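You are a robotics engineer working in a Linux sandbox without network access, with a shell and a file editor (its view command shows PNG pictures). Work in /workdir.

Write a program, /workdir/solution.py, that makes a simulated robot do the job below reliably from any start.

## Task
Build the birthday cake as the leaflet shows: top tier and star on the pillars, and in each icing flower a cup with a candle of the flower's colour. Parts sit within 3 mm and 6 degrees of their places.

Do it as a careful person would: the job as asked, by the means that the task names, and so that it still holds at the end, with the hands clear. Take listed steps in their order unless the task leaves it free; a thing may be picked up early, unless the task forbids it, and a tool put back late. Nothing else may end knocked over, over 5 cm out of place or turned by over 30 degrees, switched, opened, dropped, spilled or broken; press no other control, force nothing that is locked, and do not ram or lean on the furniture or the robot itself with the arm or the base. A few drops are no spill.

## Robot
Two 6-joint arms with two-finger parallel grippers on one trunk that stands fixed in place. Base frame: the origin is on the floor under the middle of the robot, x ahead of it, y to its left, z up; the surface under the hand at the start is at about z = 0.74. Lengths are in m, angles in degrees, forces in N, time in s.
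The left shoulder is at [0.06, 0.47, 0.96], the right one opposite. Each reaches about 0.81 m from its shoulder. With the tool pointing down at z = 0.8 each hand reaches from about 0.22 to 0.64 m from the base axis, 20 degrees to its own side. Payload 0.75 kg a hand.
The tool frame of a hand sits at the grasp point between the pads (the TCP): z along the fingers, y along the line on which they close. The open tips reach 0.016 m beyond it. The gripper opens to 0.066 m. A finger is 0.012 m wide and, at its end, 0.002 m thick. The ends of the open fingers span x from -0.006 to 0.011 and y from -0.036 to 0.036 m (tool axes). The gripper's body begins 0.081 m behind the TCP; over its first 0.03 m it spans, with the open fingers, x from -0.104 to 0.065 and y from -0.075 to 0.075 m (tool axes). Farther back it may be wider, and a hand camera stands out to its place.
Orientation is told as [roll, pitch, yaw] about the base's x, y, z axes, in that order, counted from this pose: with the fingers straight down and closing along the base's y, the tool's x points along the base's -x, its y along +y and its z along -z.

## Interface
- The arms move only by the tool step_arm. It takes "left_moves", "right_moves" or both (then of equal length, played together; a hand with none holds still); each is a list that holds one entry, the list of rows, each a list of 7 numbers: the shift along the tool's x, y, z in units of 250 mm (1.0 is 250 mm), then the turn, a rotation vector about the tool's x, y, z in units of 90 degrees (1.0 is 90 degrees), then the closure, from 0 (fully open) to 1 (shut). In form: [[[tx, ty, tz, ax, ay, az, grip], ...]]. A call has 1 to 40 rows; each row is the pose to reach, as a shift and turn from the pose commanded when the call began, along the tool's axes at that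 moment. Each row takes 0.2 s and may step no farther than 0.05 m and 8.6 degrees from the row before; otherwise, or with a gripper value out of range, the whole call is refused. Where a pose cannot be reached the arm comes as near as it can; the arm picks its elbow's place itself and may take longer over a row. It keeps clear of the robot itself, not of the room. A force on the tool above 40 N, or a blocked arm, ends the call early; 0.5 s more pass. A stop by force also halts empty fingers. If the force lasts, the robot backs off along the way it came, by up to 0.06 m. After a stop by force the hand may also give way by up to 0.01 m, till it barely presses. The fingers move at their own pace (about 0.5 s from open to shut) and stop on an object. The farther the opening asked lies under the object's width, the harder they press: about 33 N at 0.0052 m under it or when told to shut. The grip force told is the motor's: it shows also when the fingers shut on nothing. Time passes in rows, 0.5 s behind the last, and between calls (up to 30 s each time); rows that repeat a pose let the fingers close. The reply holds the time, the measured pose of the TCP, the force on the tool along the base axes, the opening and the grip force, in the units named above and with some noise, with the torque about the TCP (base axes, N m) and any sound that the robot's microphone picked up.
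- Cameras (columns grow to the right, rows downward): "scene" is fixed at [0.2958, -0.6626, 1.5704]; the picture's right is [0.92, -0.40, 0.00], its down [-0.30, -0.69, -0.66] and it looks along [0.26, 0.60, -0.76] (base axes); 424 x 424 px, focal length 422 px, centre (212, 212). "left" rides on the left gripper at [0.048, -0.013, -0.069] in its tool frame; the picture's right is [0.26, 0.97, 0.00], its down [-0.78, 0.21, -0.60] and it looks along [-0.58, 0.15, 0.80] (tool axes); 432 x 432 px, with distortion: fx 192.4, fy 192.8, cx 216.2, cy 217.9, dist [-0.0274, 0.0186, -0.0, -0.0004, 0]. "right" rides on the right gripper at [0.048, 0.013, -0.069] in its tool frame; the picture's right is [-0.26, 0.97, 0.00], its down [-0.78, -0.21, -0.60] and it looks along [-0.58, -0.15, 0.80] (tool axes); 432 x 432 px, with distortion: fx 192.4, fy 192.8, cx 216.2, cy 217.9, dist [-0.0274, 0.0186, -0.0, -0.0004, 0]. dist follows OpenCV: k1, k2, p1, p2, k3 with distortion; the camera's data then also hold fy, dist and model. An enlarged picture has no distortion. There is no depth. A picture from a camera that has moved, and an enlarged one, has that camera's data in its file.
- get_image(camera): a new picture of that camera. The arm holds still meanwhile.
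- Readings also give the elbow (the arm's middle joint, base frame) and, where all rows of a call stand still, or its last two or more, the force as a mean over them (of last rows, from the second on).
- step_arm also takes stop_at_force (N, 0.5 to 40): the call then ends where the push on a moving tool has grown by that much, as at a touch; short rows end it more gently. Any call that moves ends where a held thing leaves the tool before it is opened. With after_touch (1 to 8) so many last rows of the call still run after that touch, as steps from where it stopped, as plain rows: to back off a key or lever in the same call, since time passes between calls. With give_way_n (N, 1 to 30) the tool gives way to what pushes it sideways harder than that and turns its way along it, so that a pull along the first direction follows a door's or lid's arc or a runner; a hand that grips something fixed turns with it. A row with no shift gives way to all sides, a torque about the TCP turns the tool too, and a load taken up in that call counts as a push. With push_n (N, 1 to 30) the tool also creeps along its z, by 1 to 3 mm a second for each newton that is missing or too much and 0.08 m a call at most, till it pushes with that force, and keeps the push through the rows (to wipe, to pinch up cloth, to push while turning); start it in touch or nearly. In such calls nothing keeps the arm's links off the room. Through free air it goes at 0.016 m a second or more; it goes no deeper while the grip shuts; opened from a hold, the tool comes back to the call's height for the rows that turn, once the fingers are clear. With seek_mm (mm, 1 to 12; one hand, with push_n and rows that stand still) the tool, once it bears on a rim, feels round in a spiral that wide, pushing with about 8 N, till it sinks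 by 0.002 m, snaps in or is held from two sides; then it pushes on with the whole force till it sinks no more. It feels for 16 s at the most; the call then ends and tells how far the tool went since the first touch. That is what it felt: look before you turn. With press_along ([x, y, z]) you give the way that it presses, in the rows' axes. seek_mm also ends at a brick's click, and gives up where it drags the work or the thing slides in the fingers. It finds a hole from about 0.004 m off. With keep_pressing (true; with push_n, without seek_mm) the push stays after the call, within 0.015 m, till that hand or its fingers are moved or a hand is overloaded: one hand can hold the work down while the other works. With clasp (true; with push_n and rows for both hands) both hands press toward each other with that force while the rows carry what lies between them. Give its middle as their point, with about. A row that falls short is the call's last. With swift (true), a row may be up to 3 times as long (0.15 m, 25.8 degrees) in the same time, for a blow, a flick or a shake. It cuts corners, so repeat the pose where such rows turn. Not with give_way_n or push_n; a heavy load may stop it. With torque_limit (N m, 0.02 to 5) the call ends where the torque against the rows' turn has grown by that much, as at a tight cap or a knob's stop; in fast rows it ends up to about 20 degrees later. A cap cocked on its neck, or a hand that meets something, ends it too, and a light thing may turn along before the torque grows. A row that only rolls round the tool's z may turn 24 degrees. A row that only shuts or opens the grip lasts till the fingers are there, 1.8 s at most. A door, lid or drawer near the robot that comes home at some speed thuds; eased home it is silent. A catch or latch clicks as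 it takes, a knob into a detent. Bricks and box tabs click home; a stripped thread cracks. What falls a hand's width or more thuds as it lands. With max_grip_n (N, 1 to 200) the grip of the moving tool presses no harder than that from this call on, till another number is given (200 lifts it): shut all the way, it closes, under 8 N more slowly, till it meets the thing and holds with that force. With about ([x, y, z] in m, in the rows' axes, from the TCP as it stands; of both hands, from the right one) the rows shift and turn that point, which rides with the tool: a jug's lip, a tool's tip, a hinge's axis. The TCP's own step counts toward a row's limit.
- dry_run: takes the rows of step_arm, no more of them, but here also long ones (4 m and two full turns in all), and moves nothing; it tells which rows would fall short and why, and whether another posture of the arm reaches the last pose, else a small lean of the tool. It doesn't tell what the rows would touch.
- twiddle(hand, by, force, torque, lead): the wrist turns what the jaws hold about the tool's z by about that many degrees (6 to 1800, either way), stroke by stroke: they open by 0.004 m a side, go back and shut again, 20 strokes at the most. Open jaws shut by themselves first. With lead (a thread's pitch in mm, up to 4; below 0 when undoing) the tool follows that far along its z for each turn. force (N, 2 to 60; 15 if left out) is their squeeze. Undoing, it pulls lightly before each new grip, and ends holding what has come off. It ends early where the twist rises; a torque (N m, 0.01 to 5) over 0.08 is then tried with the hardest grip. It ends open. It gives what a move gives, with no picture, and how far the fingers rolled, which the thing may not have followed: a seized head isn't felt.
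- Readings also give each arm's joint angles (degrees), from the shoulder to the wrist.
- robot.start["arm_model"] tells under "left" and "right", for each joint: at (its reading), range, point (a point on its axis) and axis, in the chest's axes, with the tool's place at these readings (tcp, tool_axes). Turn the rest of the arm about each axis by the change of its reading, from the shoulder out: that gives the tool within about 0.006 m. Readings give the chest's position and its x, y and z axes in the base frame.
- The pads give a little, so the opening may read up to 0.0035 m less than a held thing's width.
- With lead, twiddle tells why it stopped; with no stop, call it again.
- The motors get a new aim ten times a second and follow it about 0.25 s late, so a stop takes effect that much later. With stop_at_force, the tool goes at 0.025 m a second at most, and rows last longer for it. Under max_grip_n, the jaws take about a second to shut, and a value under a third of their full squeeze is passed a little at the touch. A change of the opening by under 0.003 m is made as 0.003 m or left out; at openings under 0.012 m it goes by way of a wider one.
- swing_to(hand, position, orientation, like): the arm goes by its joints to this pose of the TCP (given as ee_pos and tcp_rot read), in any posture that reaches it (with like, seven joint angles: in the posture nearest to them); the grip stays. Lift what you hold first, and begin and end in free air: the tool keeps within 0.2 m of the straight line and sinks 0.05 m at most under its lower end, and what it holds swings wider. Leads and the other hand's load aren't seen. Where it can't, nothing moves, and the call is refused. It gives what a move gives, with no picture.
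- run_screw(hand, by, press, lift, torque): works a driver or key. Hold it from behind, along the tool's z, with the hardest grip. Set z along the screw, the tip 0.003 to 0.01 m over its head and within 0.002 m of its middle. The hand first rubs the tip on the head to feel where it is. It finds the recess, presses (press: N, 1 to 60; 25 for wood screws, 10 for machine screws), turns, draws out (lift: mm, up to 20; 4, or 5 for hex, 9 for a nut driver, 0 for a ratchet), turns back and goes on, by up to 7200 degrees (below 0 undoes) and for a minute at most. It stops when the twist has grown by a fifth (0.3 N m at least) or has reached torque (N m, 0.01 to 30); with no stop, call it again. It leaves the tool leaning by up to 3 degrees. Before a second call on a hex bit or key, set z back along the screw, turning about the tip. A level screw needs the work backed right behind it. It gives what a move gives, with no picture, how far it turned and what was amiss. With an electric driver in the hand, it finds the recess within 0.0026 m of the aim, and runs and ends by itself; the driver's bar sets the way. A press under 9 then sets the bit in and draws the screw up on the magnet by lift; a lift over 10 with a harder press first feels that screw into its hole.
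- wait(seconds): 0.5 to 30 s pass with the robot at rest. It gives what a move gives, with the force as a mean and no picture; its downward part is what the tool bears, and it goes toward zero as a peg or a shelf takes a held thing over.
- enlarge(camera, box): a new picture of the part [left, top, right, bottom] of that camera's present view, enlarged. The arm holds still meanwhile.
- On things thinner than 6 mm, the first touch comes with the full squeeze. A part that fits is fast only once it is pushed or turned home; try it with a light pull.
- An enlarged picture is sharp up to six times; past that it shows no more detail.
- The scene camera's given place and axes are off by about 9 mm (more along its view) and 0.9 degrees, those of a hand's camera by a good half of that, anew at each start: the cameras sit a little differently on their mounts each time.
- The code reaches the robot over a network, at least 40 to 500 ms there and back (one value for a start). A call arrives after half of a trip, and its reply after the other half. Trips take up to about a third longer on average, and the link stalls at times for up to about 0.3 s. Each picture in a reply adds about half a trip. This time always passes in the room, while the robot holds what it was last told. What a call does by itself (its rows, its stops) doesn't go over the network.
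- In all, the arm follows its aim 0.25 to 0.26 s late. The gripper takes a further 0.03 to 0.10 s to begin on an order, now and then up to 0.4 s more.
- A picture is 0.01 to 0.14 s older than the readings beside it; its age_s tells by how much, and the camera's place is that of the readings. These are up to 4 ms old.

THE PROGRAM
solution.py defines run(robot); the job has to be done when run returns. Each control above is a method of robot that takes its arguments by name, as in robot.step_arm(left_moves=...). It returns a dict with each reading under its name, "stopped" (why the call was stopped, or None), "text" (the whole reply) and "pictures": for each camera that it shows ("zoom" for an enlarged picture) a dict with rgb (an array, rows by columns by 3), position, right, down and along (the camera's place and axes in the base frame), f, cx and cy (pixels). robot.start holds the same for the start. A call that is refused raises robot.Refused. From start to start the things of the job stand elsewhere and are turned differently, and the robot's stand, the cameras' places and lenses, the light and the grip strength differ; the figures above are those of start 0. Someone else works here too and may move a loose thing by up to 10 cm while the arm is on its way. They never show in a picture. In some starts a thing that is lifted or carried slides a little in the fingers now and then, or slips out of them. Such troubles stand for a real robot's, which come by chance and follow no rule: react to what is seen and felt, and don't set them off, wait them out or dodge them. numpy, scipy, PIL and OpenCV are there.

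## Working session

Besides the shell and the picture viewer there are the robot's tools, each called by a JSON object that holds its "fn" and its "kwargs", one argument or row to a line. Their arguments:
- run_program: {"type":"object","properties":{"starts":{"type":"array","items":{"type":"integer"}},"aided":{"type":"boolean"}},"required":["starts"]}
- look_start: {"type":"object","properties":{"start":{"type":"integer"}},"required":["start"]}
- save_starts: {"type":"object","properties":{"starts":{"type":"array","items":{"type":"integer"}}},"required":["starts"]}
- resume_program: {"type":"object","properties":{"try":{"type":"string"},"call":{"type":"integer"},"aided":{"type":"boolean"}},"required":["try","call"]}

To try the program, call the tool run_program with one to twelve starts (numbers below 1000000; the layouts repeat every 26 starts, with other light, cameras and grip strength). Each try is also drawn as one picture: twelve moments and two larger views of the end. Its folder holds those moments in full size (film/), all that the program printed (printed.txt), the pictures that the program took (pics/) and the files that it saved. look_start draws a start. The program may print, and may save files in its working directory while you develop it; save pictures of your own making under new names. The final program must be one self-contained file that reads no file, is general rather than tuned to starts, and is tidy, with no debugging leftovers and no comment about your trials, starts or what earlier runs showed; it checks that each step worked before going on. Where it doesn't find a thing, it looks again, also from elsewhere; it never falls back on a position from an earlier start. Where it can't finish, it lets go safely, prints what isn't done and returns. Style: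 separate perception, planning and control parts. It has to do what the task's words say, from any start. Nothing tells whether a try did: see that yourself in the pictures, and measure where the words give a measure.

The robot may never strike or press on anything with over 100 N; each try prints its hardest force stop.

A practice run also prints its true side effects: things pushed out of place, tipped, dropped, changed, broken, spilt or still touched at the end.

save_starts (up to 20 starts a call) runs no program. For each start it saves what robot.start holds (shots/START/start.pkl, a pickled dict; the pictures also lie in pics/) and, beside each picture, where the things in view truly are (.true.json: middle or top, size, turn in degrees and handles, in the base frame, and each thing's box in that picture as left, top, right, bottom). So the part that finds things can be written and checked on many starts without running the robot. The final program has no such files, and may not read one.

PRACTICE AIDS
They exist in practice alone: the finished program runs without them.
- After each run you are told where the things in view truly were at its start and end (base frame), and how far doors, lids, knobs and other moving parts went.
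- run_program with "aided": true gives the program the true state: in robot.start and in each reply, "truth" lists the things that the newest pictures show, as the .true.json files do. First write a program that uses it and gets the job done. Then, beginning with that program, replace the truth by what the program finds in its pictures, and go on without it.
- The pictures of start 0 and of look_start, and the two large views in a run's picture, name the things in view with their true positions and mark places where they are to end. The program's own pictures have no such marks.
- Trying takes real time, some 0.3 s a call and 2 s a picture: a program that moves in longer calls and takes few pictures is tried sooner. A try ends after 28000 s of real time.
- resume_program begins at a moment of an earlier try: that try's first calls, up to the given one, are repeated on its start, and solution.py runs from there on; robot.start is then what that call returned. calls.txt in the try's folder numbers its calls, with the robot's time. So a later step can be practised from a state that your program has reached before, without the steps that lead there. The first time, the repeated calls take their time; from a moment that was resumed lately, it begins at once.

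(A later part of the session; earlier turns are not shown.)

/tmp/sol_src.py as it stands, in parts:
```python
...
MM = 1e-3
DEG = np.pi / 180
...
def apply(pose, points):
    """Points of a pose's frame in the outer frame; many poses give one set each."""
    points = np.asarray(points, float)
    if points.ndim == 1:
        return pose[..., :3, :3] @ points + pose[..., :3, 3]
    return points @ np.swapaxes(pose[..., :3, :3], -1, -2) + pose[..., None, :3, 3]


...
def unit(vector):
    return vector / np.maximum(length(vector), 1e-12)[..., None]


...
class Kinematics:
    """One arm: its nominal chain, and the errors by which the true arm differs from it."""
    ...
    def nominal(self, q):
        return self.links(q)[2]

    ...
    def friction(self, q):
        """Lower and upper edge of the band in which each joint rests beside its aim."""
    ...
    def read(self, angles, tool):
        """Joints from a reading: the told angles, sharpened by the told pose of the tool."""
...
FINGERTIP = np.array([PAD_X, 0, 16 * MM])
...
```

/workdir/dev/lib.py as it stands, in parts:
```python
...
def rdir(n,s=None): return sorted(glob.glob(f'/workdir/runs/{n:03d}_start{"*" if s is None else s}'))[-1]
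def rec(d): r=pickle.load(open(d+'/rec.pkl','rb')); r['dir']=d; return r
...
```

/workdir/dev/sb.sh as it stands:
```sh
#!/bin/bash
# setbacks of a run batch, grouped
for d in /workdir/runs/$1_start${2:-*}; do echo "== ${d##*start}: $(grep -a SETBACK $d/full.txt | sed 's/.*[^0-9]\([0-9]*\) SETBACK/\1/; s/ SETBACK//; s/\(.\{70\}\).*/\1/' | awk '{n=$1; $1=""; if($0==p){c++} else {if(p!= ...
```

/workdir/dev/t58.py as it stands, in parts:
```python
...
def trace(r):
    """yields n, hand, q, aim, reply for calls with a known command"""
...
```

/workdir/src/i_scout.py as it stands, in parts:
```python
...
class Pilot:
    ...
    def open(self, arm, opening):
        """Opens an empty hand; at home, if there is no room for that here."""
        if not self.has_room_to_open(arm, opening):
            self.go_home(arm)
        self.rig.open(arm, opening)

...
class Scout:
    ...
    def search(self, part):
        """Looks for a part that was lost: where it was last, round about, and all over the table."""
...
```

{"fn": "run_program", "kwargs": {
  "starts": [72,74,76,85,87,96,105,52,56,58,60,62],
  "aided": true
}}

```text
start 72: the program ran to its end; ended at 2674 s after 1452 calls; force stops 0; side effects: none; picture: runs/040_start72/film.png
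truly, at the start (base frame, m): iced birthday cake middle [0.528, -0.016, 0.781], turned -149.0 degrees; spiked pillar middle [0.459, -0.234, 0.789], turned -96.0 degrees; spiked pillar middle [0.518, -0.24, 0.789], turned -96.0 degrees; spiked pillar middle [0.453, -0.289, 0.789], turned -96.0 degrees; spiked pillar middle [0.513, -0.295, 0.789], turned -96.0 degrees; separator plate middle [0.63, -0.281, 0.774], turned -96.0 degrees; small top tier middle [0.5, -0.371, 0.784], turned -96.0 degrees; gold star topper middle [0.65, -0.384, 0.774], turned -96.0 degrees; candle cup middle [0.707, 0.239, 0.747], turned 138.0 degrees; pink striped candle middle [0.58, 0.365, 0.773], turned -90.0 degrees; candle cup middle [0.453, 0.447, 0.747], turned -69.0 degrees; blue striped candle middle [0.645, 0.3, 0.773], turned -90.0 degrees; candle cup middle [0.612, 0.448, 0.747], turned 180.0 degrees; yellow striped candle middle [0.58, 0.235, 0.773], turned -90.0 degrees; candle cup middle [0.547, 0.483, 0.747], turned 148.0 degrees; candle cup middle [0.379, 0.238, 0.747], turned 165.0 degrees
truly, at the end (base frame, m): iced birthday cake middle [0.5, -0.019, 0.781], turned -154.0 degrees; spiked pillar middle [0.459, -0.234, 0.789], turned -96.0 degrees; spiked pillar middle [0.518, -0.24, 0.789], turned -96.0 degrees; spiked pillar middle [0.453, -0.289, 0.789], turned -96.0 degrees; spiked pillar middle [0.513, -0.295, 0.789], turned -96.0 degrees; separator plate middle [0.63, -0.281, 0.774], turned -96.0 degrees; small top tier middle [0.5, -0.371, 0.784], turned -96.0 degrees; gold star topper middle [0.65, -0.384, 0.774], turned -96.0 degrees; candle cup middle [0.554, -0.056, 0.821], turned 16.0 degrees; pink striped candle middle [0.44, -0.048, 0.855], turned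 -123.0 degrees; candle cup middle [0.558, 0.01, 0.821], turned -154.0 degrees; blue striped candle middle [0.495, -0.085, 0.855], turned -66.0 degrees; candle cup middle [0.504, 0.046, 0.821], turned -21.0 degrees; yellow striped candle middle [0.446, 0.017, 0.855], turned 37.0 degrees; candle cup middle [0.441, -0.048, 0.821], turned 146.0 degrees; pink striped candle middle [0.558, 0.01, 0.855], turned -126.0 degrees
# setbacks 3 undone ['pillar', 'pillar', 'pillar', 'pillar', 'plate', 'tier', 'star']

calls 1452 pics 396 sim 2673 real 2244 in calls 1305

start 74: the program ran to its end; ended at 1764 s after 1305 calls; force stops 0; side effects: none; picture: runs/040_start74/film.png
truly, at the start (base frame, m): iced birthday cake middle [0.521, 0.017, 0.781], turned 95.0 degrees; spiked pillar middle [0.392, -0.219, 0.789], turned -97.0 degrees; spiked pillar middle [0.452, -0.227, 0.789], turned -97.0 degrees; spiked pillar middle [0.385, -0.274, 0.789], turned -97.0 degrees; spiked pillar middle [0.445, -0.281, 0.789], turned -97.0 degrees; separator plate middle [0.562, -0.27, 0.774], turned -97.0 degrees; small top tier middle [0.431, -0.357, 0.784], turned -97.0 degrees; candle cup middle [0.299, 0.282, 0.755], turned -14.0 degrees; pink striped candle middle [0.53, 0.365, 0.773], turned -90.0 degrees; candle cup middle [0.323, 0.216, 0.747], turned 105.0 degrees; blue striped candle middle [0.595, 0.3, 0.773], turned -90.0 degrees; candle cup middle [0.328, 0.432, 0.747], turned -145.0 degrees; yellow striped candle middle [0.53, 0.235, 0.773], turned -90.0 degrees; candle cup middle [0.66, 0.204, 0.747], turned -162.0 degrees; pink striped candle middle [0.595, 0.235, 0.773], turned -90.0 degrees; candle cup middle [0.332, 0.365, 0.747], turned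 109.0 degrees
truly, at the end (base frame, m): iced birthday cake middle [0.509, 0.01, 0.781], turned 92.0 degrees; spiked pillar middle [0.536, -0.015, 0.832], turned -18.0 degrees; spiked pillar middle [0.482, 0.035, 0.832], turned 123.0 degrees; spiked pillar middle [0.484, -0.017, 0.832], turned 3.0 degrees; spiked pillar middle [0.534, 0.037, 0.832], turned 92.0 degrees; separator plate middle [0.51, 0.01, 0.886], turned 2.0 degrees; small top tier middle [0.51, 0.01, 0.9], turned 46.0 degrees; gold star topper middle [0.508, 0.01, 0.938], turned 93.0 degrees; candle cup middle [0.511, -0.056, 0.821], turned 119.0 degrees; pink striped candle middle [0.507, 0.075, 0.855], turned -108.0 degrees; candle cup middle [0.451, 0.041, 0.821], turned 66.0 degrees; blue striped candle middle [0.567, -0.021, 0.855], turned 138.0 degrees; candle cup middle [0.507, 0.076, 0.821], turned -27.0 degrees; pink striped candle middle [0.512, -0.056, 0.855], turned 2.0 degrees; candle cup middle [0.454, -0.025, 0.821], turned 4.0 degrees; blue striped candle middle [0.452, 0.04, 0.855], turned 53.0 degrees
# setbacks 1 undone []

calls 1305 pics 230 sim 1764 real 1697 in calls 1069

start 76: the program ran to its end; ended at 1665 s after 1232 calls; force stops 1, the hardest at 40 N; side effects: none; picture: runs/040_start76/film.png
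truly, at the start (base frame, m): iced birthday cake middle [0.445, -0.046, 0.781], turned -66.0 degrees; spiked pillar middle [0.302, -0.256, 0.789], turned -95.0 degrees; spiked pillar middle [0.362, -0.261, 0.789], turned -95.0 degrees; spiked pillar middle [0.298, -0.31, 0.789], turned -95.0 degrees; spiked pillar middle [0.357, -0.316, 0.789], turned -95.0 degrees; separator plate middle [0.474, -0.301, 0.774], turned -95.0 degrees; small top tier middle [0.346, -0.392, 0.784], turned -95.0 degrees; gold star topper middle [0.495, -0.403, 0.774], turned -95.0 degrees; candle cup middle [0.604, 0.173, 0.747], turned 168.0 degrees; pink striped candle middle [0.48, 0.315, 0.773], turned -90.0 degrees; candle cup middle [0.287, 0.151, 0.747], turned -20.0 degrees; blue striped candle middle [0.545, 0.25, 0.773], turned -90.0 degrees; candle cup middle [0.324, 0.372, 0.747], turned 89.0 degrees; yellow striped candle middle [0.48, 0.185, 0.773], turned -90.0 degrees; candle cup middle [0.345, 0.185, 0.759], turned 48.0 degrees; pink striped candle middle [0.545, 0.185, 0.773], turned -90.0 degrees
truly, at the end (base frame, m): iced birthday cake middle [0.445, -0.044, 0.781], turned -66.0 degrees; spiked pillar middle [0.479, -0.056, 0.832], turned -40.0 degrees; spiked pillar middle [0.432, -0.077, 0.832], turned 159.0 degrees; spiked pillar middle [0.411, -0.03, 0.832], turned 32.0 degrees; separator plate middle [0.446, -0.043, 0.886], turned 114.0 degrees; small top tier middle [0.446, -0.042, 0.9], turned -173.0 degrees; gold star topper middle [0.445, -0.043, 0.938], turned 114.0 degrees; candle cup middle [0.406, -0.097, 0.821], turned 10.0 degrees; pink striped candle middle [0.418, 0.017, 0.855], turned -85.0 degrees; candle cup middle [0.38, -0.037, 0.821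], turned 103.0 degrees; blue striped candle middle [0.38, -0.037, 0.855], turned -137.0 degrees; candle cup middle [0.511, -0.05, 0.821], turned 22.0 degrees; yellow striped candle middle [0.406, -0.096, 0.855], turned 44.0 degrees; candle cup middle [0.419, 0.016, 0.821], turned -171.0 degrees; pink striped candle middle [0.472, -0.103, 0.855], turned 38.0 degrees; candle cup middle [0.472, -0.103, 0.821], turned 70.0 degrees
# setbacks 1 undone []

calls 1232 pics 218 sim 1665 real 1667 in calls 1018

start 85: the program ran to its end; ended at 2167 s after 1492 calls; force stops 0; side effects: none; picture: runs/040_start85/film.png
truly, at the start (base frame, m): iced birthday cake middle [0.566, -0.051, 0.781], turned 36.0 degrees; spiked pillar middle [0.414, -0.263, 0.789], turned -91.0 degrees; spiked pillar middle [0.474, -0.264, 0.789], turned -91.0 degrees; spiked pillar middle [0.413, -0.318, 0.789], turned -91.0 degrees; spiked pillar middle [0.473, -0.319, 0.789], turned -91.0 degrees; separator plate middle [0.588, -0.296, 0.774], turned -91.0 degrees; small top tier middle [0.466, -0.396, 0.784], turned -91.0 degrees; gold star topper middle [0.616, -0.397, 0.774], turned -91.0 degrees; candle cup middle [0.456, 0.37, 0.747], turned 100.0 degrees; pink striped candle middle [0.58, 0.315, 0.773], turned -90.0 degrees; candle cup middle [0.39, 0.128, 0.747], turned 173.0 degrees; blue striped candle middle [0.645, 0.25, 0.773], turned -90.0 degrees; candle cup middle [0.386, 0.338, 0.747], turned -175.0 degrees; yellow striped candle middle [0.58, 0.185, 0.773], turned -90.0 degrees; candle cup middle [0.705, 0.183, 0.747], turned 165.0 degrees; pink striped candle middle [0.645, 0.185, 0.773], turned -90.0 degrees
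truly, at the end (base frame, m): iced birthday cake middle [0.565, -0.053, 0.781], turned 48.0 degrees; spiked pillar middle [0.562, -0.016, 0.832], turned 4.0 degrees; spiked pillar middle [0.601, -0.051, 0.832], turned 77.0 degrees; spiked pillar middle [0.566, -0.089, 0.832], turned 155.0 degrees; spiked pillar middle [0.527, -0.055, 0.832], turned 19.0 degrees; separator plate middle [0.565, -0.053, 0.886], turned -42.0 degrees; small top tier middle [0.564, -0.052, 0.9], turned -106.0 degrees; gold star topper middle [0.564, -0.051, 0.938], turned -135.0 degrees; candle cup middle [0.629, -0.067, 0.821], turned 30.0 degrees; pink striped candle middle [0.52, -0.102, 0.855], turned 17.0 degrees; candle cup middle [0.52, -0.102, 0.821], turned -43.0 degrees; blue striped candle middle [0.584, -0.116, 0.855], turned -173.0 degrees; candle cup middle [0.584, -0.116, 0.821], turned -21.0 degrees; yellow striped candle middle [0.5, -0.039, 0.855], turned 39.0 degrees; pink striped candle middle [0.608, -0.004, 0.855], turned -176.0 degrees; candle cup middle [0.544, 0.01, 0.821], turned 3.0 degrees
# setbacks 5 undone []

calls 1492 pics 247 sim 2166 real 1996 in calls 1316

start 87: the program ran to its end; ended at 3968 s after 2228 calls; force stops 0; side effects: cake candle3 on the floor; picture: runs/040_start87/film.png
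truly, at the start (base frame, m): iced birthday cake middle [0.588, -0.034, 0.781], turned 179.0 degrees; spiked pillar middle [0.525, -0.284, 0.789], turned -94.0 degrees; spiked pillar middle [0.585, -0.288, 0.789], turned -94.0 degrees; spiked pillar middle [0.521, -0.339, 0.789], turned -94.0 degrees; spiked pillar middle [0.581, -0.343, 0.789], turned -94.0 degrees; separator plate middle [0.698, -0.326, 0.774], turned -94.0 degrees; small top tier middle [0.571, -0.42, 0.784], turned -94.0 degrees; gold star topper middle [0.721, -0.428, 0.774], turned -94.0 degrees; candle cup middle [0.436, 0.124, 0.747], turned -161.0 degrees; pink striped candle middle [0.63, 0.315, 0.773], turned -90.0 degrees; candle cup middle [0.413, 0.139, 0.755], turned 73.0 degrees; blue striped candle middle [0.695, 0.25, 0.773], turned -90.0 degrees; candle cup middle [0.407, 0.289, 0.755], turned 71.0 degrees; yellow striped candle middle [0.63, 0.185, 0.773], turned -90.0 degrees; candle cup middle [0.504, 0.381, 0.747], turned 71.0 degrees; pink striped candle middle [0.695, 0.185, 0.773], turned -90.0 degrees
truly, at the end (base frame, m): iced birthday cake middle [0.585, -0.037, 0.781], turned -173.0 degrees; spiked pillar middle [0.607, -0.008, 0.832], turned -7.0 degrees; spiked pillar middle [0.613, -0.059, 0.832], turned 59.0 degrees; spiked pillar middle [0.555, -0.014, 0.832], turned 7.0 degrees; spiked pillar middle [0.562, -0.066, 0.832], turned 85.0 degrees; separator plate middle [0.585, -0.037, 0.886], turned -83.0 degrees; small top tier middle [0.585, -0.037, 0.9], turned -75.0 degrees; gold star topper middle [0.584, -0.037, 0.938], turned 10.0 degrees; candle cup middle [0.559, -0.098, 0.821], turned -7.0 degrees; pink striped candle middle [0.519, -0.047, 0.855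], turned -54.0 degrees; candle cup middle [0.624, -0.089, 0.821], turned 52.0 degrees; blue striped candle middle [0.559, -0.097, 0.855], turned -123.0 degrees; candle cup middle [0.65, -0.028, 0.821], turned 172.0 degrees; yellow striped candle middle [0.545, 0.015, 0.855], turned 134.0 degrees; candle cup middle [0.52, -0.045, 0.821], turned 44.0 degrees; candle cup middle [0.545, 0.015, 0.821], turned -30.0 degrees
   ! 1343 step_arm None ["right joints allow a turn about the tool's z of: [280.0, -60.0]", 'heard: thud, thud']
# setbacks 9 undone ['pink candle', 'pink candle']

calls 2228 pics 492 sim 3968 real 3278 in calls 2381

start 96: the program ran to its end; ended at 4808 s after 2723 calls; force stops 0; side effects: none; picture: runs/040_start96/film.png
truly, at the start (base frame, m): iced birthday cake middle [0.452, -0.032, 0.781], turned -108.0 degrees; spiked pillar middle [0.303, -0.238, 0.789], turned -94.0 degrees; spiked pillar middle [0.363, -0.241, 0.789], turned -94.0 degrees; spiked pillar middle [0.299, -0.292, 0.789], turned -94.0 degrees; spiked pillar middle [0.359, -0.296, 0.789], turned -94.0 degrees; separator plate middle [0.475, -0.279, 0.774], turned -94.0 degrees; small top tier middle [0.349, -0.373, 0.784], turned -94.0 degrees; gold star topper middle [0.499, -0.38, 0.774], turned -94.0 degrees; candle cup middle [0.658, 0.362, 0.747], turned -70.0 degrees; pink striped candle middle [0.48, 0.365, 0.773], turned -90.0 degrees; candle cup middle [0.281, 0.307, 0.747], turned 140.0 degrees; blue striped candle middle [0.545, 0.3, 0.773], turned -90.0 degrees; candle cup middle [0.28, 0.396, 0.747], turned -176.0 degrees; yellow striped candle middle [0.48, 0.235, 0.773], turned -90.0 degrees; candle cup middle [0.595, 0.293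, 0.747], turned 151.0 degrees; pink striped candle middle [0.545, 0.235, 0.773], turned -90.0 degrees
truly, at the end (base frame, m): iced birthday cake middle [0.394, -0.057, 0.781], turned -117.0 degrees; spiked pillar middle [0.406, -0.091, 0.832], turned -109.0 degrees; spiked pillar middle [0.429, -0.045, 0.832], turned 35.0 degrees; spiked pillar middle [0.36, -0.068, 0.832], turned 2.0 degrees; spiked pillar middle [0.383, -0.022, 0.832], turned 24.0 degrees; separator plate middle [0.584, -0.15, 0.78], turned -100.0 degrees; small top tier middle [0.596, -0.16, 0.775], turned 48.0 degrees; gold star topper middle [0.623, -0.185, 0.763], turned 138.0 degrees; candle cup middle [0.424, 0.002, 0.821], turned -95.0 degrees; pink striped candle middle [0.365, -0.116, 0.855], turned 24.0 degrees; candle cup middle [0.431, -0.111, 0.821], turned 4.0 degrees; blue striped candle middle [0.361, -0.002, 0.855], turned -107.0 degrees; candle cup middle [0.329, -0.06, 0.821], turned 62.0 degrees; yellow striped candle middle [0.46, -0.053, 0.855], turned 167.0 degrees; candle cup middle [0.46, -0.053, 0.821], turned -11.0 degrees; pink striped candle middle [0.424, 0.002, 0.855], turned 71.0 degrees
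   ! 1305 step_arm None ["right joints allow a turn about the tool's z of: [230.0, -110.0]", 'heard: thud']
# setbacks 12 undone ['plate', 'tier', 'star', 'blue candle']

calls 2723 pics 691 sim 4808 real 4004 in calls 2738

start 105: the program ran to its end; ended at 2053 s after 1359 calls; force stops 0; side effects: none; picture: runs/040_start105/film.png
truly, at the start (base frame, m): iced birthday cake middle [0.509, 0.029, 0.781], turned 60.0 degrees; spiked pillar middle [0.381, -0.223, 0.789], turned -83.0 degrees; spiked pillar middle [0.441, -0.216, 0.789], turned -83.0 degrees; spiked pillar middle [0.388, -0.278, 0.789], turned -83.0 degrees; spiked pillar middle [0.447, -0.27, 0.789], turned -83.0 degrees; separator plate middle [0.558, -0.232, 0.774], turned -83.0 degrees; small top tier middle [0.451, -0.347, 0.784], turned -83.0 degrees; candle cup middle [0.361, 0.169, 0.747], turned -20.0 degrees; pink striped candle middle [0.53, 0.415, 0.773], turned -90.0 degrees; candle cup middle [0.419, 0.209, 0.747], turned 177.0 degrees; blue striped candle middle [0.595, 0.35, 0.773], turned -90.0 degrees; candle cup middle [0.54, 0.159, 0.747], turned 178.0 degrees; yellow striped candle middle [0.53, 0.285, 0.773], turned -90.0 degrees; candle cup middle [0.338, 0.345, 0.747], turned 1.0 degrees; pink striped candle middle [0.595, 0.285, 0.773], turned -90.0 degrees; candle cup middle [0.33, 0.391, 0.747], turned 22.0 degrees
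truly, at the end (base frame, m): iced birthday cake middle [0.492, 0.022, 0.781], turned 59.0 degrees; spiked pillar middle [0.527, 0.03, 0.832], turned 92.0 degrees; spiked pillar middle [0.483, 0.057, 0.832], turned 1.0 degrees; spiked pillar middle [0.456, 0.013, 0.832], turned 22.0 degrees; spiked pillar middle [0.5, -0.014, 0.832], turned 4.0 degrees; separator plate middle [0.492, 0.022, 0.886], turned 149.0 degrees; small top tier middle [0.492, 0.021, 0.9], turned -179.0 degrees; gold star topper middle [0.491, 0.019, 0.938], turned -120.0 degrees; candle cup middle [0.426, 0.024, 0.821], turned -21.0 degrees; pink striped candle middle [0.458, -0.034, 0.855], turned 9.0 degrees; candle cup middle [0.46, 0.08, 0.821], turned 164.0 degrees; blue striped candle middle [0.523, -0.036, 0.855], turned 117.0 degrees; candle cup middle [0.557, 0.02, 0.821], turned -1.0 degrees; yellow striped candle middle [0.426, 0.023, 0.855], turned -161.0 degrees; candle cup middle [0.458, -0.034, 0.821], turned 44.0 degrees; pink striped candle middle [0.526, 0.078, 0.855], turned 77.0 degrees
# setbacks 5 undone []

calls 1359 pics 231 sim 2052 real 1875 in calls 1235

start 52: the program ran to its end; ended at 2747 s after 1871 calls; force stops 0; side effects: cake candle1 on the floor; picture: runs/040_start52/film.png
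truly, at the start (base frame, m): iced birthday cake middle [0.54, -0.067, 0.781], turned 39.0 degrees; spiked pillar middle [0.401, -0.31, 0.789], turned -81.0 degrees; spiked pillar middle [0.46, -0.3, 0.789], turned -81.0 degrees; spiked pillar middle [0.41, -0.364, 0.789], turned -81.0 degrees; spiked pillar middle [0.469, -0.354, 0.789], turned -81.0 degrees; separator plate middle [0.579, -0.311, 0.774], turned -81.0 degrees; small top tier middle [0.476, -0.431, 0.784], turned -81.0 degrees; gold star topper middle [0.624, -0.405, 0.774], turned -81.0 degrees; candle cup middle [0.693, 0.285, 0.747], turned 159.0 degrees; pink striped candle middle [0.58, 0.315, 0.773], turned -90.0 degrees; candle cup middle [0.376, 0.154, 0.747], turned 164.0 degrees; blue striped candle middle [0.645, 0.25, 0.773], turned -90.0 degrees; candle cup middle [0.605, 0.09, 0.755], turned 145.0 degrees; yellow striped candle middle [0.58, 0.185, 0.773], turned -90.0 degrees; candle cup middle [0.631, 0.363, 0.759], turned -16.0 degrees; candle cup middle [0.425, 0.39, 0.747], turned -64.0 degrees
truly, at the end (base frame, m): iced birthday cake middle [0.533, -0.062, 0.781], turned 38.0 degrees; spiked pillar middle [0.496, -0.057, 0.832], turned -176.0 degrees; spiked pillar middle [0.537, -0.026, 0.832], turned -14.0 degrees; spiked pillar middle [0.528, -0.099, 0.832], turned 159.0 degrees; spiked pillar middle [0.569, -0.067, 0.832], turned 120.0 degrees; separator plate middle [0.533, -0.062, 0.886], turned -52.0 degrees; small top tier middle [0.532, -0.061, 0.9], turned 114.0 degrees; gold star topper middle [0.531, -0.062, 0.938], turned 37.0 degrees; candle cup middle [0.585, -0.022, 0.821], turned -13.0 degrees; pink striped candle middle [0.585, -0.022, 0.855], turned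 -110.0 degrees; candle cup middle [0.541, -0.128, 0.821], turned -51.0 degrees; candle cup middle [0.594, -0.087, 0.821], turned -31.0 degrees; yellow striped candle middle [0.472, -0.038, 0.855], turned 29.0 degrees; candle cup middle [0.472, -0.038, 0.821], turned 23.0 degrees; pink striped candle middle [0.481, -0.102, 0.855], turned -119.0 degrees; blue striped candle middle [0.523, 0.003, 0.855], turned -130.0 degrees
   ! 1211 step_arm None ["right joints allow a turn about the tool's z of: [120.0, -220.0]", 'heard: thud']
# setbacks 6 undone ['blue candle']

calls 1871 pics 427 sim 2747 real 2680 in calls 1693

start 56: the program ran to its end; ended at 1963 s after 1413 calls; force stops 0; side effects: none; picture: runs/040_start56/film.png
truly, at the start (base frame, m): iced birthday cake middle [0.587, -0.216, 0.781], turned 94.0 degrees; spiked pillar middle [0.453, -0.406, 0.789], turned -91.0 degrees; spiked pillar middle [0.513, -0.407, 0.789], turned -91.0 degrees; spiked pillar middle [0.452, -0.461, 0.789], turned -91.0 degrees; spiked pillar middle [0.512, -0.462, 0.789], turned -91.0 degrees; separator plate middle [0.627, -0.438, 0.774], turned -91.0 degrees; small top tier middle [0.507, -0.539, 0.784], turned -91.0 degrees; gold star topper middle [0.657, -0.538, 0.774], turned -91.0 degrees; candle cup middle [0.346, 0.255, 0.755], turned -125.0 degrees; pink striped candle middle [0.58, 0.215, 0.773], turned -90.0 degrees; candle cup middle [0.378, 0.044, 0.747], turned 135.0 degrees; blue striped candle middle [0.645, 0.15, 0.773], turned -90.0 degrees; candle cup middle [0.713, 0.262, 0.747], turned -25.0 degrees; yellow striped candle middle [0.58, 0.085, 0.773], turned -90.0 degrees; candle cup middle [0.509, 0.33, 0.747], turned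 20.0 degrees; pink striped candle middle [0.645, 0.085, 0.773], turned -90.0 degrees
truly, at the end (base frame, m): iced birthday cake middle [0.589, -0.217, 0.781], turned 101.0 degrees; spiked pillar middle [0.609, -0.186, 0.832], turned -19.0 degrees; spiked pillar middle [0.619, -0.237, 0.832], turned 71.0 degrees; spiked pillar middle [0.568, -0.247, 0.832], turned 174.0 degrees; spiked pillar middle [0.559, -0.196, 0.832], turned -19.0 degrees; separator plate middle [0.59, -0.217, 0.886], turned 101.0 degrees; small top tier middle [0.589, -0.216, 0.9], turned -90.0 degrees; gold star topper middle [0.591, -0.216, 0.938], turned -81.0 degrees; candle cup middle [0.651, -0.238, 0.821], turned -68.0 degrees; pink striped candle middle [0.577, -0.153, 0.855], turned -98.0 degrees; candle cup middle [0.527, -0.196, 0.821], turned -151.0 degrees; blue striped candle middle [0.651, -0.238, 0.855], turned -136.0 degrees; candle cup middle [0.577, -0.153, 0.821], turned -49.0 degrees; yellow striped candle middle [0.564, 0.073, 0.773], turned -93.0 degrees; candle cup middle [0.539, -0.26, 0.821], turned -80.0 degrees; pink striped candle middle [0.601, -0.281, 0.855], turned -120.0 degrees
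# setbacks 46 undone ['cup', 'yellow candle']

calls 1413 pics 253 sim 1963 real 1838 in calls 1199

start 58: the program ran to its end; ended at 1853 s after 1309 calls; force stops 0; side effects: none; picture: runs/040_start58/film.png
truly, at the start (base frame, m): iced birthday cake middle [0.41, -0.115, 0.781], turned -147.0 degrees; spiked pillar middle [0.382, -0.332, 0.789], turned -92.0 degrees; spiked pillar middle [0.442, -0.334, 0.789], turned -92.0 degrees; spiked pillar middle [0.381, -0.387, 0.789], turned -92.0 degrees; spiked pillar middle [0.441, -0.389, 0.789], turned -92.0 degrees; separator plate middle [0.556, -0.367, 0.774], turned -92.0 degrees; small top tier middle [0.433, -0.466, 0.784], turned -92.0 degrees; gold star topper middle [0.583, -0.468, 0.774], turned -92.0 degrees; candle cup middle [0.592, 0.126, 0.747], turned 162.0 degrees; pink striped candle middle [0.48, 0.265, 0.773], turned -90.0 degrees; candle cup middle [0.279, 0.135, 0.747], turned 25.0 degrees; blue striped candle middle [0.545, 0.2, 0.773], turned -90.0 degrees; candle cup middle [0.278, 0.188, 0.747], turned 107.0 degrees; yellow striped candle middle [0.48, 0.135, 0.773], turned -90.0 degrees; candle cup middle [0.441, 0.027, 0.755], turned -65.0 degrees; pink striped candle middle [0.545, 0.135, 0.773], turned -90.0 degrees
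truly, at the end (base frame, m): iced birthday cake middle [0.41, -0.108, 0.781], turned -153.0 degrees; spiked pillar middle [0.375, -0.096, 0.832], turned 5.0 degrees; spiked pillar middle [0.399, -0.143, 0.832], turned -159.0 degrees; spiked pillar middle [0.445, -0.119, 0.832], turned 174.0 degrees; separator plate middle [0.41, -0.108, 0.886], turned 117.0 degrees; small top tier middle [0.41, -0.108, 0.9], turned -106.0 degrees; gold star topper middle [0.409, -0.109, 0.938], turned 26.0 degrees; pink striped candle middle [0.468, -0.077, 0.855], turned -70.0 degrees; candle cup middle [0.413, -0.043, 0.821], turned -17.0 degrees; blue striped candle middle [0.413, -0.043, 0.855], turned 77.0 degrees; candle cup middle [0.351, -0.138, 0.821], turned -62.0 degrees; yellow striped candle middle [0.355, -0.072, 0.855], turned 58.0 degrees; candle cup middle [0.465, -0.143, 0.821], turned -152.0 degrees; pink striped candle middle [0.351, -0.138, 0.855], turned 6.0 degrees; candle cup middle [0.355, -0.072, 0.821], turned -44.0 degrees; blue striped candle middle [0.406, -0.174, 0.855], turned -153.0 degrees
# setbacks 1 undone []

calls 1309 pics 229 sim 1852 real 1805 in calls 1143

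start 60: the program ran to its end; ended at 2592 s after 1791 calls; force stops 0; side effects: none; picture: runs/040_start60/film.png
truly, at the start (base frame, m): iced birthday cake middle [0.519, -0.079, 0.781], turned 180.0 degrees; spiked pillar middle [0.41, -0.274, 0.789], turned -84.0 degrees; spiked pillar middle [0.47, -0.268, 0.789], turned -84.0 degrees; spiked pillar middle [0.416, -0.329, 0.789], turned -84.0 degrees; spiked pillar middle [0.476, -0.322, 0.789], turned -84.0 degrees; separator plate middle [0.588, -0.285, 0.774], turned -84.0 degrees; small top tier middle [0.48, -0.4, 0.784], turned -84.0 degrees; candle cup middle [0.395, 0.25, 0.759], turned -102.0 degrees; pink striped candle middle [0.53, 0.315, 0.773], turned -90.0 degrees; candle cup middle [0.664, 0.276, 0.747], turned -143.0 degrees; blue striped candle middle [0.595, 0.25, 0.773], turned -90.0 degrees; candle cup middle [0.438, 0.383, 0.747], turned 146.0 degrees; yellow striped candle middle [0.53, 0.185, 0.773], turned -90.0 degrees; candle cup middle [0.324, 0.157, 0.747], turned 109.0 degrees; pink striped candle middle [0.595, 0.185, 0.773], turned -90.0 degrees; candle cup middle [0.478, 0.117, 0.747], turned -96.0 degrees
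truly, at the end (base frame, m): iced birthday cake middle [0.518, -0.076, 0.781], turned 180.0 degrees; spiked pillar middle [0.544, -0.049, 0.832], turned 91.0 degrees; spiked pillar middle [0.492, -0.049, 0.832], turned -45.0 degrees; spiked pillar middle [0.544, -0.101, 0.832], turned 91.0 degrees; spiked pillar middle [0.492, -0.101, 0.832], turned 91.0 degrees; separator plate middle [0.518, -0.075, 0.886], turned 89.0 degrees; small top tier middle [0.518, -0.076, 0.9], turned 115.0 degrees; gold star topper middle [0.519, -0.075, 0.938], turned 178.0 degrees; pink striped candle middle [0.453, -0.075, 0.855], turned 50.0 degrees; candle cup middle [0.584, -0.075, 0.821], turned -15.0 degrees; blue striped candle middle [0.485, -0.13, 0.855], turned 9.0 degrees; candle cup middle [0.551, -0.019, 0.821], turned -30.0 degrees; candle cup middle [0.551, -0.132, 0.821], turned -1.0 degrees; pink striped candle middle [0.584, -0.076, 0.855], turned 130.0 degrees; blue striped candle middle [0.551, -0.019, 0.855], turned -88.0 degrees; candle cup middle [0.485, -0.132, 0.821], turned -1.0 degrees
# setbacks 7 undone ['yellow candle']

calls 1791 pics 376 sim 2592 real 2465 in calls 1598

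start 62: the program ran to its end; ended at 1561 s after 1158 calls; force stops 0; side effects: none; picture: runs/040_start62/film.png
truly, at the start (base frame, m): iced birthday cake middle [0.385, -0.064, 0.781], turned -3.0 degrees; spiked pillar middle [0.331, -0.302, 0.789], turned -102.0 degrees; spiked pillar middle [0.39, -0.314, 0.789], turned -102.0 degrees; spiked pillar middle [0.32, -0.355, 0.789], turned -102.0 degrees; spiked pillar middle [0.379, -0.367, 0.789], turned -102.0 degrees; separator plate middle [0.497, -0.366, 0.774], turned -102.0 degrees; small top tier middle [0.359, -0.442, 0.784], turned -102.0 degrees; gold star topper middle [0.506, -0.47, 0.774], turned -102.0 degrees; candle cup middle [0.256, 0.233, 0.747], turned -84.0 degrees; pink striped candle middle [0.48, 0.265, 0.773], turned -90.0 degrees; candle cup middle [0.602, 0.176, 0.747], turned 151.0 degrees; blue striped candle middle [0.545, 0.2, 0.773], turned -90.0 degrees; candle cup middle [0.291, 0.135, 0.747], turned -14.0 degrees; candle cup middle [0.625, 0.148, 0.747], turned -85.0 degrees; pink striped candle middle [0.545, 0.135, 0.773], turned -90.0 degrees; candle cup middle [0.282, 0.304, 0.747], turned -16.0 degrees
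truly, at the end (base frame, m): iced birthday cake middle [0.385, -0.064, 0.781], turned -4.0 degrees; spiked pillar middle [0.361, -0.037, 0.832], turned 12.0 degrees; spiked pillar middle [0.358, -0.088, 0.832], turned 26.0 degrees; spiked pillar middle [0.41, -0.092, 0.832], turned -174.0 degrees; separator plate middle [0.385, -0.064, 0.886], turned -4.0 degrees; small top tier middle [0.386, -0.065, 0.9], turned 26.0 degrees; gold star topper middle [0.386, -0.063, 0.938], turned -2.0 degrees; candle cup middle [0.415, -0.123, 0.821], turned 22.0 degrees; pink striped candle middle [0.319, -0.06, 0.855], turned 47.0 degrees; candle cup middle [0.451, -0.069, 0.821], turned 102.0 degrees; blue striped candle middle [0.422, -0.009, 0.855], turned 87.0 degrees; candle cup middle [0.319, -0.06, 0.821], turned -126.0 degrees; yellow striped candle middle [0.414, -0.124, 0.855], turned 16.0 degrees; candle cup middle [0.356, -0.005, 0.821], turned -77.0 degrees; pink striped candle middle [0.451, -0.069, 0.855], turned 125.0 degrees; candle cup middle [0.422, -0.009, 0.821], turned -14.0 degrees
# setbacks 0 undone []

calls 1158 pics 223 sim 1561 real 1553 in calls 927
```

```bash
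cd /workdir/dev; cat sb.sh | tail -2; ./sb.sh 040 | cut -c1-900
```

```text
# setbacks of a run batch, grouped
for d in /workdir/runs/$1_start${2:-*}; do echo "== ${d##*start}: $(grep -a SETBACK $d/full.txt | sed 's/.*[^0-9]\([0-9]*\) SETBACK/\1/; s/ SETBACK//; s/\(.\{70\}\).*/\1/' | awk '{n=$1; $1=""; if($0==p){c++} else {if(p!="")printf "%s%s%s;", f,p,(c>1?" x"c:""); p=$0;f=n;c=1}} END{printf "%s%s%s", f,p,(c>1?" x"c:"")}')"; done
== 105: 272 the pillar did not go in;702 the cake could not be pushed x4
== 52: 580 the cup did not go in;913 the cake is no longer where it was;1198 no move was found that has room;1213 a candle is no longer where it was x3
== 56: 417 a cup sticks in its hole x4;531 a cup could not be taken;826 the cake could not be pushed;1095 a candle is no longer where it was x2;1411 the left camera cannot be brought to look there x38
== 58: 994 the pink candle did not go in
== 60: 727 the cake could not be pushed x4;1110 the pink candle did not go in;1413 the yellow candle does not sit right;1440 a candle is no longer where it was
== 62: 
== 72: 1009 the cake could not be pushed x3
== 74: 671 a cup is no longer where it was
== 76: 187 the arm was stopped: stopped in row 2 (left hand): the force on th
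== 85: 685 the cake could not be pushed x5
== 87: 617 a cup is no longer where it was x2;835 the cake could not be pushed x3;1345 a candle is no longer where it was x2;1841 the cake is no longer where it was;2123 a candle is not seen in its place
== 96: 402 no move was found that has room x2;1172 the cake is no longer where it was;1264 the yellow candle did not go in;1324 a plate is not seen in its place;2008 the blue candle does not sit right;2039 a candle is no longer where it was;2141 the blue candle did not go in;2226 a candle is not seen in its place x3;2638 a candle could not be taken
```

```bash
cd /workdir/dev; grep -a "fixtures\|examined pillar\|calibrated" ../runs/040_start72/full.txt | cut -c1-170 | head -12; echo; grep -a -A1 "PUSH" ../runs/040_start85/full.txt | sed -n 1,20p | cut -c1-330
```

```text
27 calibrated right 9 1
49 calibrated left 10 1
52 calibrated right 1 1
74 fixtures board leaflet
f: [0.53/155] f: [0.53/227] f: [0.55/108] 100 examined pillar 0.35 686.0 238.0 807.5; None False
f: [0.22/432] 107 examined pillar 0.17 432.0 238.0 807.5; None False
f: [0.68/120] f: [0.49/191] f: [0.43/185] 117 examined pillar 0.16 408.0 202.0 807.5; None False
f: [0.30/504] 122 examined pillar 0.13 454.0 202.0 807.5; None False
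f: [0.34/289] 240 examined pillar 0.47 626.0 -46.0 749.5; None False
f: [0.61/13] f: [0.46/32] f: [0.41/128] 252 examined pillar 0.44 454.0 12.0 831.5; None False
f: [0.50/12] f: [0.55/24] f: [0.55/96] 262 examined pillar 0.42 604.0 4.0 831.5; None False
262 examined pillar 0.39 862.0 -224.0 749.5; None False

@599 599 PUSH right -25.0 43.3 0.0;
d: -0.6 0.1 7.0; 0 d: 0.4 0.5 3.8; 0 d: 0.6 0.5 2.6; 0.35 d: 0.6 0.4 2.0; 1.63 d: 0.4 -0.1 -0.1; 0.89 s: -0.4 -0.2 0.4; -0.43 6.56 s: 0.1 0.1 0.9; 15.23 0 s: -0.6 -0.3 -0.3; 27.89 0 s: -0.1 -0.0 0.3; 39.51 0 s: -0.0 -0.0 0.7; 51.89 0 624 cake 0.58 [0.93/251] 1.0 1.0 0.5 / -0.0 0.1 -0.7;
@624 624 PUSH left -6.9 -39.4 0.0;
d: -0.6 -0.5 5.9; 0 d: -0.4 -0.6 3.1; 0 d: 0.3 0.1 1.0; 0 d: 0.9 -0.3 0.9; 0.81 d: 0.6 -1.4 1.0; 1.81 d: 0.0 -0.1 -0.7; 0.67 s: 1.5 -0.3 -0.7; 1.49 4.06 s: -1.1 0.2 1.3; 12.69 0 s: -1.8 0.3 1.5; 23.69 0 s: -2.0 0.4 1.7; 34.35 0 s: -2.1 0.4 0.9; 43.20 0 648 cake 0.54 [0.93/201] 0.5 -1.0 -0.4 / 0.0 0.0 1.8;
@648 648 PUSH right -32.1 38.3 0.0;
d: 0.9 0.3 8.2; 0 d: 1.0 0.1 5.3; 0.30 d: 1.1 0.5 4.1; 1.39 d: -0.1 0.6 1.2; 0 d: 0.1 0.0 0.8; 0.70 d: -0.3 -0.4 -1.1; 0 s: -0.6 -0.5 -0.7; 0.07555 5.90 s: 1.8 1.5 2.2; 17.19 0 s: 1.7 1.4 4.3; 23.75 0 671 cake 0.57 [0.94/251] 0.0 -0.2 0.1 / -0.0 -0.0 0.5;
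@671 671 PUSH right -30.6 25.7 0.0;
d: -2.1 -0.3 5.9; 0 d: 0.0 0.0 3.5; 0 d: 1.3 -0.1 1.6; 0 d: 0.6 -0.3 -0.5; 0 s: 0.7 0.8 4.5; 3.36 1.63 Setback: the cake could not be pushed.
--
@689 689 PUSH right -30.6 25.7 0.0;
d: 0.4 -0.0 6.8; 0 d: -0.8 -0.4 2.9; 0 d: 0.4 0.1 0.7; 0 d: 0.8 0.2 0.7; 0.64 d: 0.6 0.2 0.5; 1.04 s: -1.0 -1.2 -0.7; 1.40 4.18 s: 1.5 1.8 2.6; 12.81 0 s: 1.9 2.3 6.3; 19.24 0 710 cake 0.54 [0.95/252] 3.5 -2.1 -0.1 / 0.0 0.0 0.8;
@710 710 PUSH right -23.0 19.3 0.0;
d: -0.2 -0.2 6.3; 0 d: 0.2 0.1 3.1; 0 d: 0.2 0.1 1.9; 0.49 d: 0.3 0.0 -0.8; 0 s: 0.5 0.6 4.6; 3.40 1.58 Setback: the cake could not be pushed.
--
@728 728 PUSH right -23.0 19.3 0.0;
d: 0.4 0.4 7.4; 0 d: 1.1 0.5 4.8; 0.36 d: 0.7 0.2 2.2; 0 d: 0.5 -0.4 -0.3; 0 s: -0.3 -0.3 1.9; -0.07833 6.10 s: 1.5 1.8 0.5; 14.96 0 s: 0.7 0.8 -0.9; 27.48 0 s: 0.5 0.6 0.2; 32.77 0 749 cake 0.55 [0.93/254] -2.3 3.7 0.4 / 0.0 -0.0 0.5;
@749 749 PUSH left -30.0 -52.0 0.0;
d: -0.4 0.5 8.4; 0 d: 1.4 -0.4 4.8; 0 d: 0.4 0.4 0.8; 0 d: 1.1 0.2 -0.2; 0 s: 0.3 -0.2 -0.3; 0.30 5.61 s: -1.1 0.6 1.3; 15.07 0 s: 0.5 -0.3 1.4; 26.54 0 s: -0.9 0.5 -0.4; 36.87 0 s: -1.0 0.6 -0.6; 48.59 0 s: -0.7 0.4 -0.4; 60.64 0 773 cake 0.55 [0.95/235] 0.1 -1.5 -0.2 / 0.0 0.0 -0.7;
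@773 773 PUSH right -52.0 30.0 0.0;
d: 1.1 0.4 6.4; 0 d: -0.6 0.3 1.3; 0 d: 0.4 -0.1 -0.8; 0 s: 0.3 0.5 3.6; 1.55 3.98 s: 0.9 1.6 5.7; 8.17 1.38 Setback: the cake could not be pushed.
```

```bash
cd /workdir; sed -n '1,37p;131,232p' src/d_finding.py
```

```text
# ======================================================================================
# Perception: finding things by their colours, and calibrating the arms on the cake
# ======================================================================================

def ramp(value, low, high):
    return np.clip((value - low) / (high - low), 0, 1)


def likeness(view, colour):
    """How much each pixel looks like a colour, from 0 to 1. A speck also stands out around it."""
    red, green, blue = np.moveaxis(np.log(view.smooth + 6), -1, 0)
    red, blue, lit = red - green, blue - green, ramp(view.smooth.max(2), 30, 55)

    def standing_out(value):
        size = int(np.clip(0.035 * view.focal / (view.eye[2] - TABLE_Z), 9, 99)) | 1
        return cv2.morphologyEx(value, cv2.MORPH_TOPHAT, np.ones((size, size), np.uint8))

    from_white = np.hypot(red - 0.02, (blue + 0.12) * 0.7)
    looks = {
        "mint": lambda: ramp(-red, 0.0, 0.07) * ramp(blue, -0.5, -0.35) * ramp(-blue, -0.15, -0.05),
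        "pink": lambda: ramp(red, 0.25, 0.4) * ramp(blue, -0.25, -0.12),
        "blue": lambda: ramp(blue, 0.05, 0.2) * ramp(-red, 0.05, 0.15),
        "yellow": lambda: ramp(-blue, 0.35, 0.6) * ramp(-red, -0.35, -0.25),
        "white": lambda: ramp(-from_white, -0.15, -0.07),
        "board": lambda: ramp(red + blue, -0.08, 0.06) * ramp(red, -0.05, 0.05),
        "wood": lambda: ramp(-blue, 0.2, 0.32) * ramp(red, 0.05, 0.14),
        "white speck": lambda: ramp(-from_white, -0.2, -0.1) * ramp(standing_out(-from_white), 0.04, 0.12),
        "pink speck": lambda: ramp(standing_out(red), 0.06, 0.22) * ramp(red + 1.5 * blue, 0.1, 0.3),
        "blue speck": lambda: ramp(standing_out(blue - red), 0.08, 0.28) * ramp(blue, -0.08, 0.06),
        "yellow speck": lambda: ramp(standing_out(-blue), 0.12, 0.35) * ramp(-red, -0.5, -0.38),
        "gold speck": lambda: ramp(standing_out(-blue), 0.15, 0.4) * ramp(-blue, 0.55, 0.8),
    }
    return (lit * looks[colour]()).astype(np.float32)


def settle_on_edges(thing, views, scenery, tolerances):
    """Fits a thing that stands level; returns the share of its edges that was met."""
    guess = Guess(thing, (20, 20, 0.5), (0.1, 0.1, 5))
    for tolerance in tolerances:
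        refine([guess], views, scenery, tolerance)
    return guess.score


def find_fixtures(views, cake):
    """The two boards and the leaflet, as far as they show."""
    mosaic = Mosaic(views, (0.1, -0.8), (1.15, 0.8), 5 * MM, [cake])
    spots = [("board", frame_of(0.102, 0.132), 0.7), ("board", frame_of(0.05, 0.07), 0.3),
             ("board", frame_of(0.122, 0.152), -0.5)]
    found = [(vote, Thing("board", BOARD, pose)) for vote, pose in
             mosaic.matches(spots, planar(0, 0, BOARD_TOP, np.arange(0, 180, 3) * DEG), 2, 0.22)]

    def on_card(across, heights):
        y, z = combinations(across, heights)
        return np.c_[-0.0965 * (1 - z / 0.265), y, z]

    heights = (0.01, 0.05, 0.1, 0.16)
    spots = [("white", on_card(np.linspace(-0.2, 0.2, 7), heights), 1.0),
             ("white", on_card((-0.222, 0.222), heights), -0.4),
             ("white", on_card(np.linspace(-0.2, 0.2, 7), [0.0]) - 0.012 * X, -0.4)]
    found += [(vote, Thing("leaflet", LEAFLET, pose)) for vote, pose in
              mosaic.matches(spots, planar(0, 0, TABLE_Z, np.arange(-60, 61, 3) * DEG))]
    things = [thing for vote, thing in found if vote > 0.3]
    return [thing for thing in things if settle_on_edges(thing, views, things + [cake], (8 * MM, 3 * MM)) > 0.25]


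def candidates(views, world, name, colour, low, high, fallen=False):
    """Points at which the colours suggest a part that is not yet known, the likeliest first.

    Only a part that may have fallen is sought on the cake too, and in every stance.
    """
    kind, (look, shown) = KINDS[name], KINDS[name].look
    known = [t for t in world.things() if t.name not in ("board", "stand") + ("cake",) * fallen]
    mosaic = Mosaic(views, low, high, ignored=known)
    on_board, at_cake = mosaic.footprint(world.named("board")), mosaic.footprint([world.cake])
    stances = list(kind.stances) if fallen or name in ("cup", "plate", "tier") else []
    ways = [(BOARD_TOP, stance, on_board) for stance in stances + [kind.in_hole] if stance is not None]
    ways += [(TABLE_Z, stance, ~on_board) for stance in stances]
    ways += [(CAKE_TOP, stance, at_cake) for stance in stances * fallen]
    poses, allowed = [], []
    for z, stance, where in ways:
        long = abs(stance[2, 2]) < 0.5 and np.ptp(shown[:, 2]) > 0.02
        centred = shift(-apply(stance, kind.middle) * [1, 1, 0]) @ stance
        for yaw in np.arange(0, 180, 15 if long else 180) * DEG:
            poses.append(planar(0, 0, z, yaw) @ centred)
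            allowed.append(where)
    across = np.ptp(kind.shape.corners[:, 0])
    votes = (mosaic.above_halo(mosaic.votes([(look.format(colour), shown, 1.0)], pose), across + 8 * MM) * where
             for pose, where in zip(poses, allowed))
    return [(vote, apply(pose, kind.middle))
            for vote, pose in mosaic.peaks(poses, votes, 12, max(across, 0.016)) if vote > 0.04]


def colour_of(candle, views):
    """The colour of a candle's stripes."""
    points = apply(candle.pose, on_axis(*range(20, 55)))
    shares = [sum(view.lookup(likeness(view, f"{colour} speck"), view.project(points[None])).mean()
                  for view in views) for colour in FLOWER_COLOURS[:3]]
    LOG('  colours', np.array(shares) * 10)
    return FLOWER_COLOURS[np.argmax(shares)]


def offset_grid(spread, step, axes=(X, Y)):
    ruler = np.arange(-spread, spread + step / 2, step)
    return np.stack(combinations(*[ruler] * len(axes)), -1) @ np.array(axes)


def resting_poses(world, kind, point):
    """The ways in which a part may rest with its middle over a point."""
    near = point + offset_grid(0.01, 0.01)
    on_board = clearance(world.named("board"), near * [1, 1, 0] + (BOARD_TOP - 0.005) * Z) < 0
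    on_cake = length((near - world.cake.pose[:3, 3])[:, :2]) < 0.085
    surfaces = ([(BOARD_TOP, stance) for stance in [*kind.stances, kind.in_hole] if on_board.any()]
                + [(CAKE_TOP, stance) for stance in kind.stances if on_cake.any()]
                + [(TABLE_Z, stance) for stance in kind.stances if not (on_board | on_cake).all()])
    poses = []
    for z, stance in surfaces:
        if stance is not None:
            period = 360 if abs(stance[2, 2]) < 0.5 else 360 / kind.symmetry if kind.symmetry else 1
            middle = apply(stance, kind.middle) * [1, 1, 0]
            poses += list(planar(*point[:2], z, np.arange(0, period, 15) * DEG) @ shift(-middle) @ stance)
    return np.array(poses)


def best_fit(guesses, views, scenery, head_start=0.0):
    """Refines rival guesses of one thing and returns the best; the first may have a head start."""
    for guess in guesses:
        refine([guess], views, scenery)
    return max(guesses, key=lambda guess: guess.score + head_start * (guess is guesses[0]))


def fit_part(name, poses, views, scenery, spread):
    """The best fit of a resting part that starts from any of the poses, shifted within a spread."""
    step = max(1.0 * MM, spread / 12)
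    starts = best_matches(KINDS[name].shape, poses, offset_grid(spread, step), views, scenery, step, 4)
    return best_fit([Guess(Part(name, pose), (4, 4, 1.5), (2, 2, 15)) for pose in starts], views, scenery)
```

```bash
cd /workdir/dev; cat t58.py | sed -n 1,22p | cut -c1-260; cat > t67.py <<'EOF'
from lib import *
import re,t58
for s,calls in ((85,(671,773)),(60,None),(72,None),(105,None)):
    d=rdir(40,s); r=rec(d); T=t58.trace(r); txt=open(d+'/full.txt').read()
    P=[(int(m[1]),m[2],np.array([float(m[3]),float(m[4]),0])) for m in re.finditer(r'(\d+) PUSH (\w+) (\S+) (\S+) .*\n.*could not be pushed',txt)]
    for n,h,way in [p for p in P if not calls or p[0] in calls][:2 if calls else 1]:
        end=int(re.search(r'(\d+) SETBACK',txt[txt.index(f'{n} PUSH'):])[1]); K=Kinematics(h); u=unit(way); print(s,n,h,way[:2]); p0=None
        for i in range(end-6 if s!=85 or n!=773 else end-7,end-2):
            q,aim=T[i][h] if isinstance(T[i],dict) else (None,None); p=apply(K.nominal(q),FINGERTIP); p0=p if p0 is None else p0; lo,hi=K.friction(q)
            print('  ',i,f'{(p-p0)@u/MM:5.1f} {(p-p0)[2]/MM:5.1f}','q',(q/DEG).round(1),'beyond',((q-aim-np.clip(q-aim,lo,hi))/DEG).round(2),'share',np.clip((q-aim-lo)/(hi-lo),0,1).round(1))
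EOF
python3 t67.py 2>&1 | tail -32 | cut -c1-200
```

```text
from lib import *
def trace(r):
    """yields n, hand, q, aim, reply for calls with a known command"""
    K={h:Kinematics(h) for h in HANDS}; cmd={h:None for h in HANDS}
    for n,l in enumerate(r['log'],1):
        p=l.get('reply')
        if not p or 'left_ee_pos' not in p: continue
        moved=[]
        if l['name']=='swing_to':
            a=l['args']; cmd[a['hand']]=make_pose(Rotation.from_euler('xyz',a['orientation'],degrees=True).as_matrix(),a['position'])@TOOL_DOWN; moved=[a['hand']]
        for h in HANDS:
            if h+'_moves' in l['args'] and cmd[h] is not None:
                cmd[h]=cmd[h]@twist(np.array(l['args'][h+'_moves'][0][-1][:6])*np.repeat([.25,np.pi/2],3)); moved.append(h)
        for h in moved:
            if p['stopped']: cmd[h]=None; continue
            T=make_pose(Rotation.from_euler('xyz',p[h+'_tcp_rot'],degrees=True).as_matrix(),p[h+'_ee_pos'])@TOOL_DOWN
            yield n,h,K[h],K[h].read(p[h+'_joint angles'],T),K[h].nominal_joints(cmd[h]),p
if __name__=='__main__':
    A=[];B=[];Q=[]
    for s in ('46','49','50'):
        for n,h,K,q,aim,p in trace(rec(rdir(33,s))):
            if not np.isfinite(aim).all() or np.abs(q-aim).max()>.15: continue
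85 671 right [-30.6  25.7]
Traceback (most recent call last):
  File "/workdir/dev/t67.py", line 9, in <module>
    q,aim=T[i][h] if isinstance(T[i],dict) else (None,None); p=apply(K.nominal(q),FINGERTIP); p0=p if p0 is None else p0; lo,hi=K.friction(q)
                                ~^^^
TypeError: 'generator' object is not subscriptable
```

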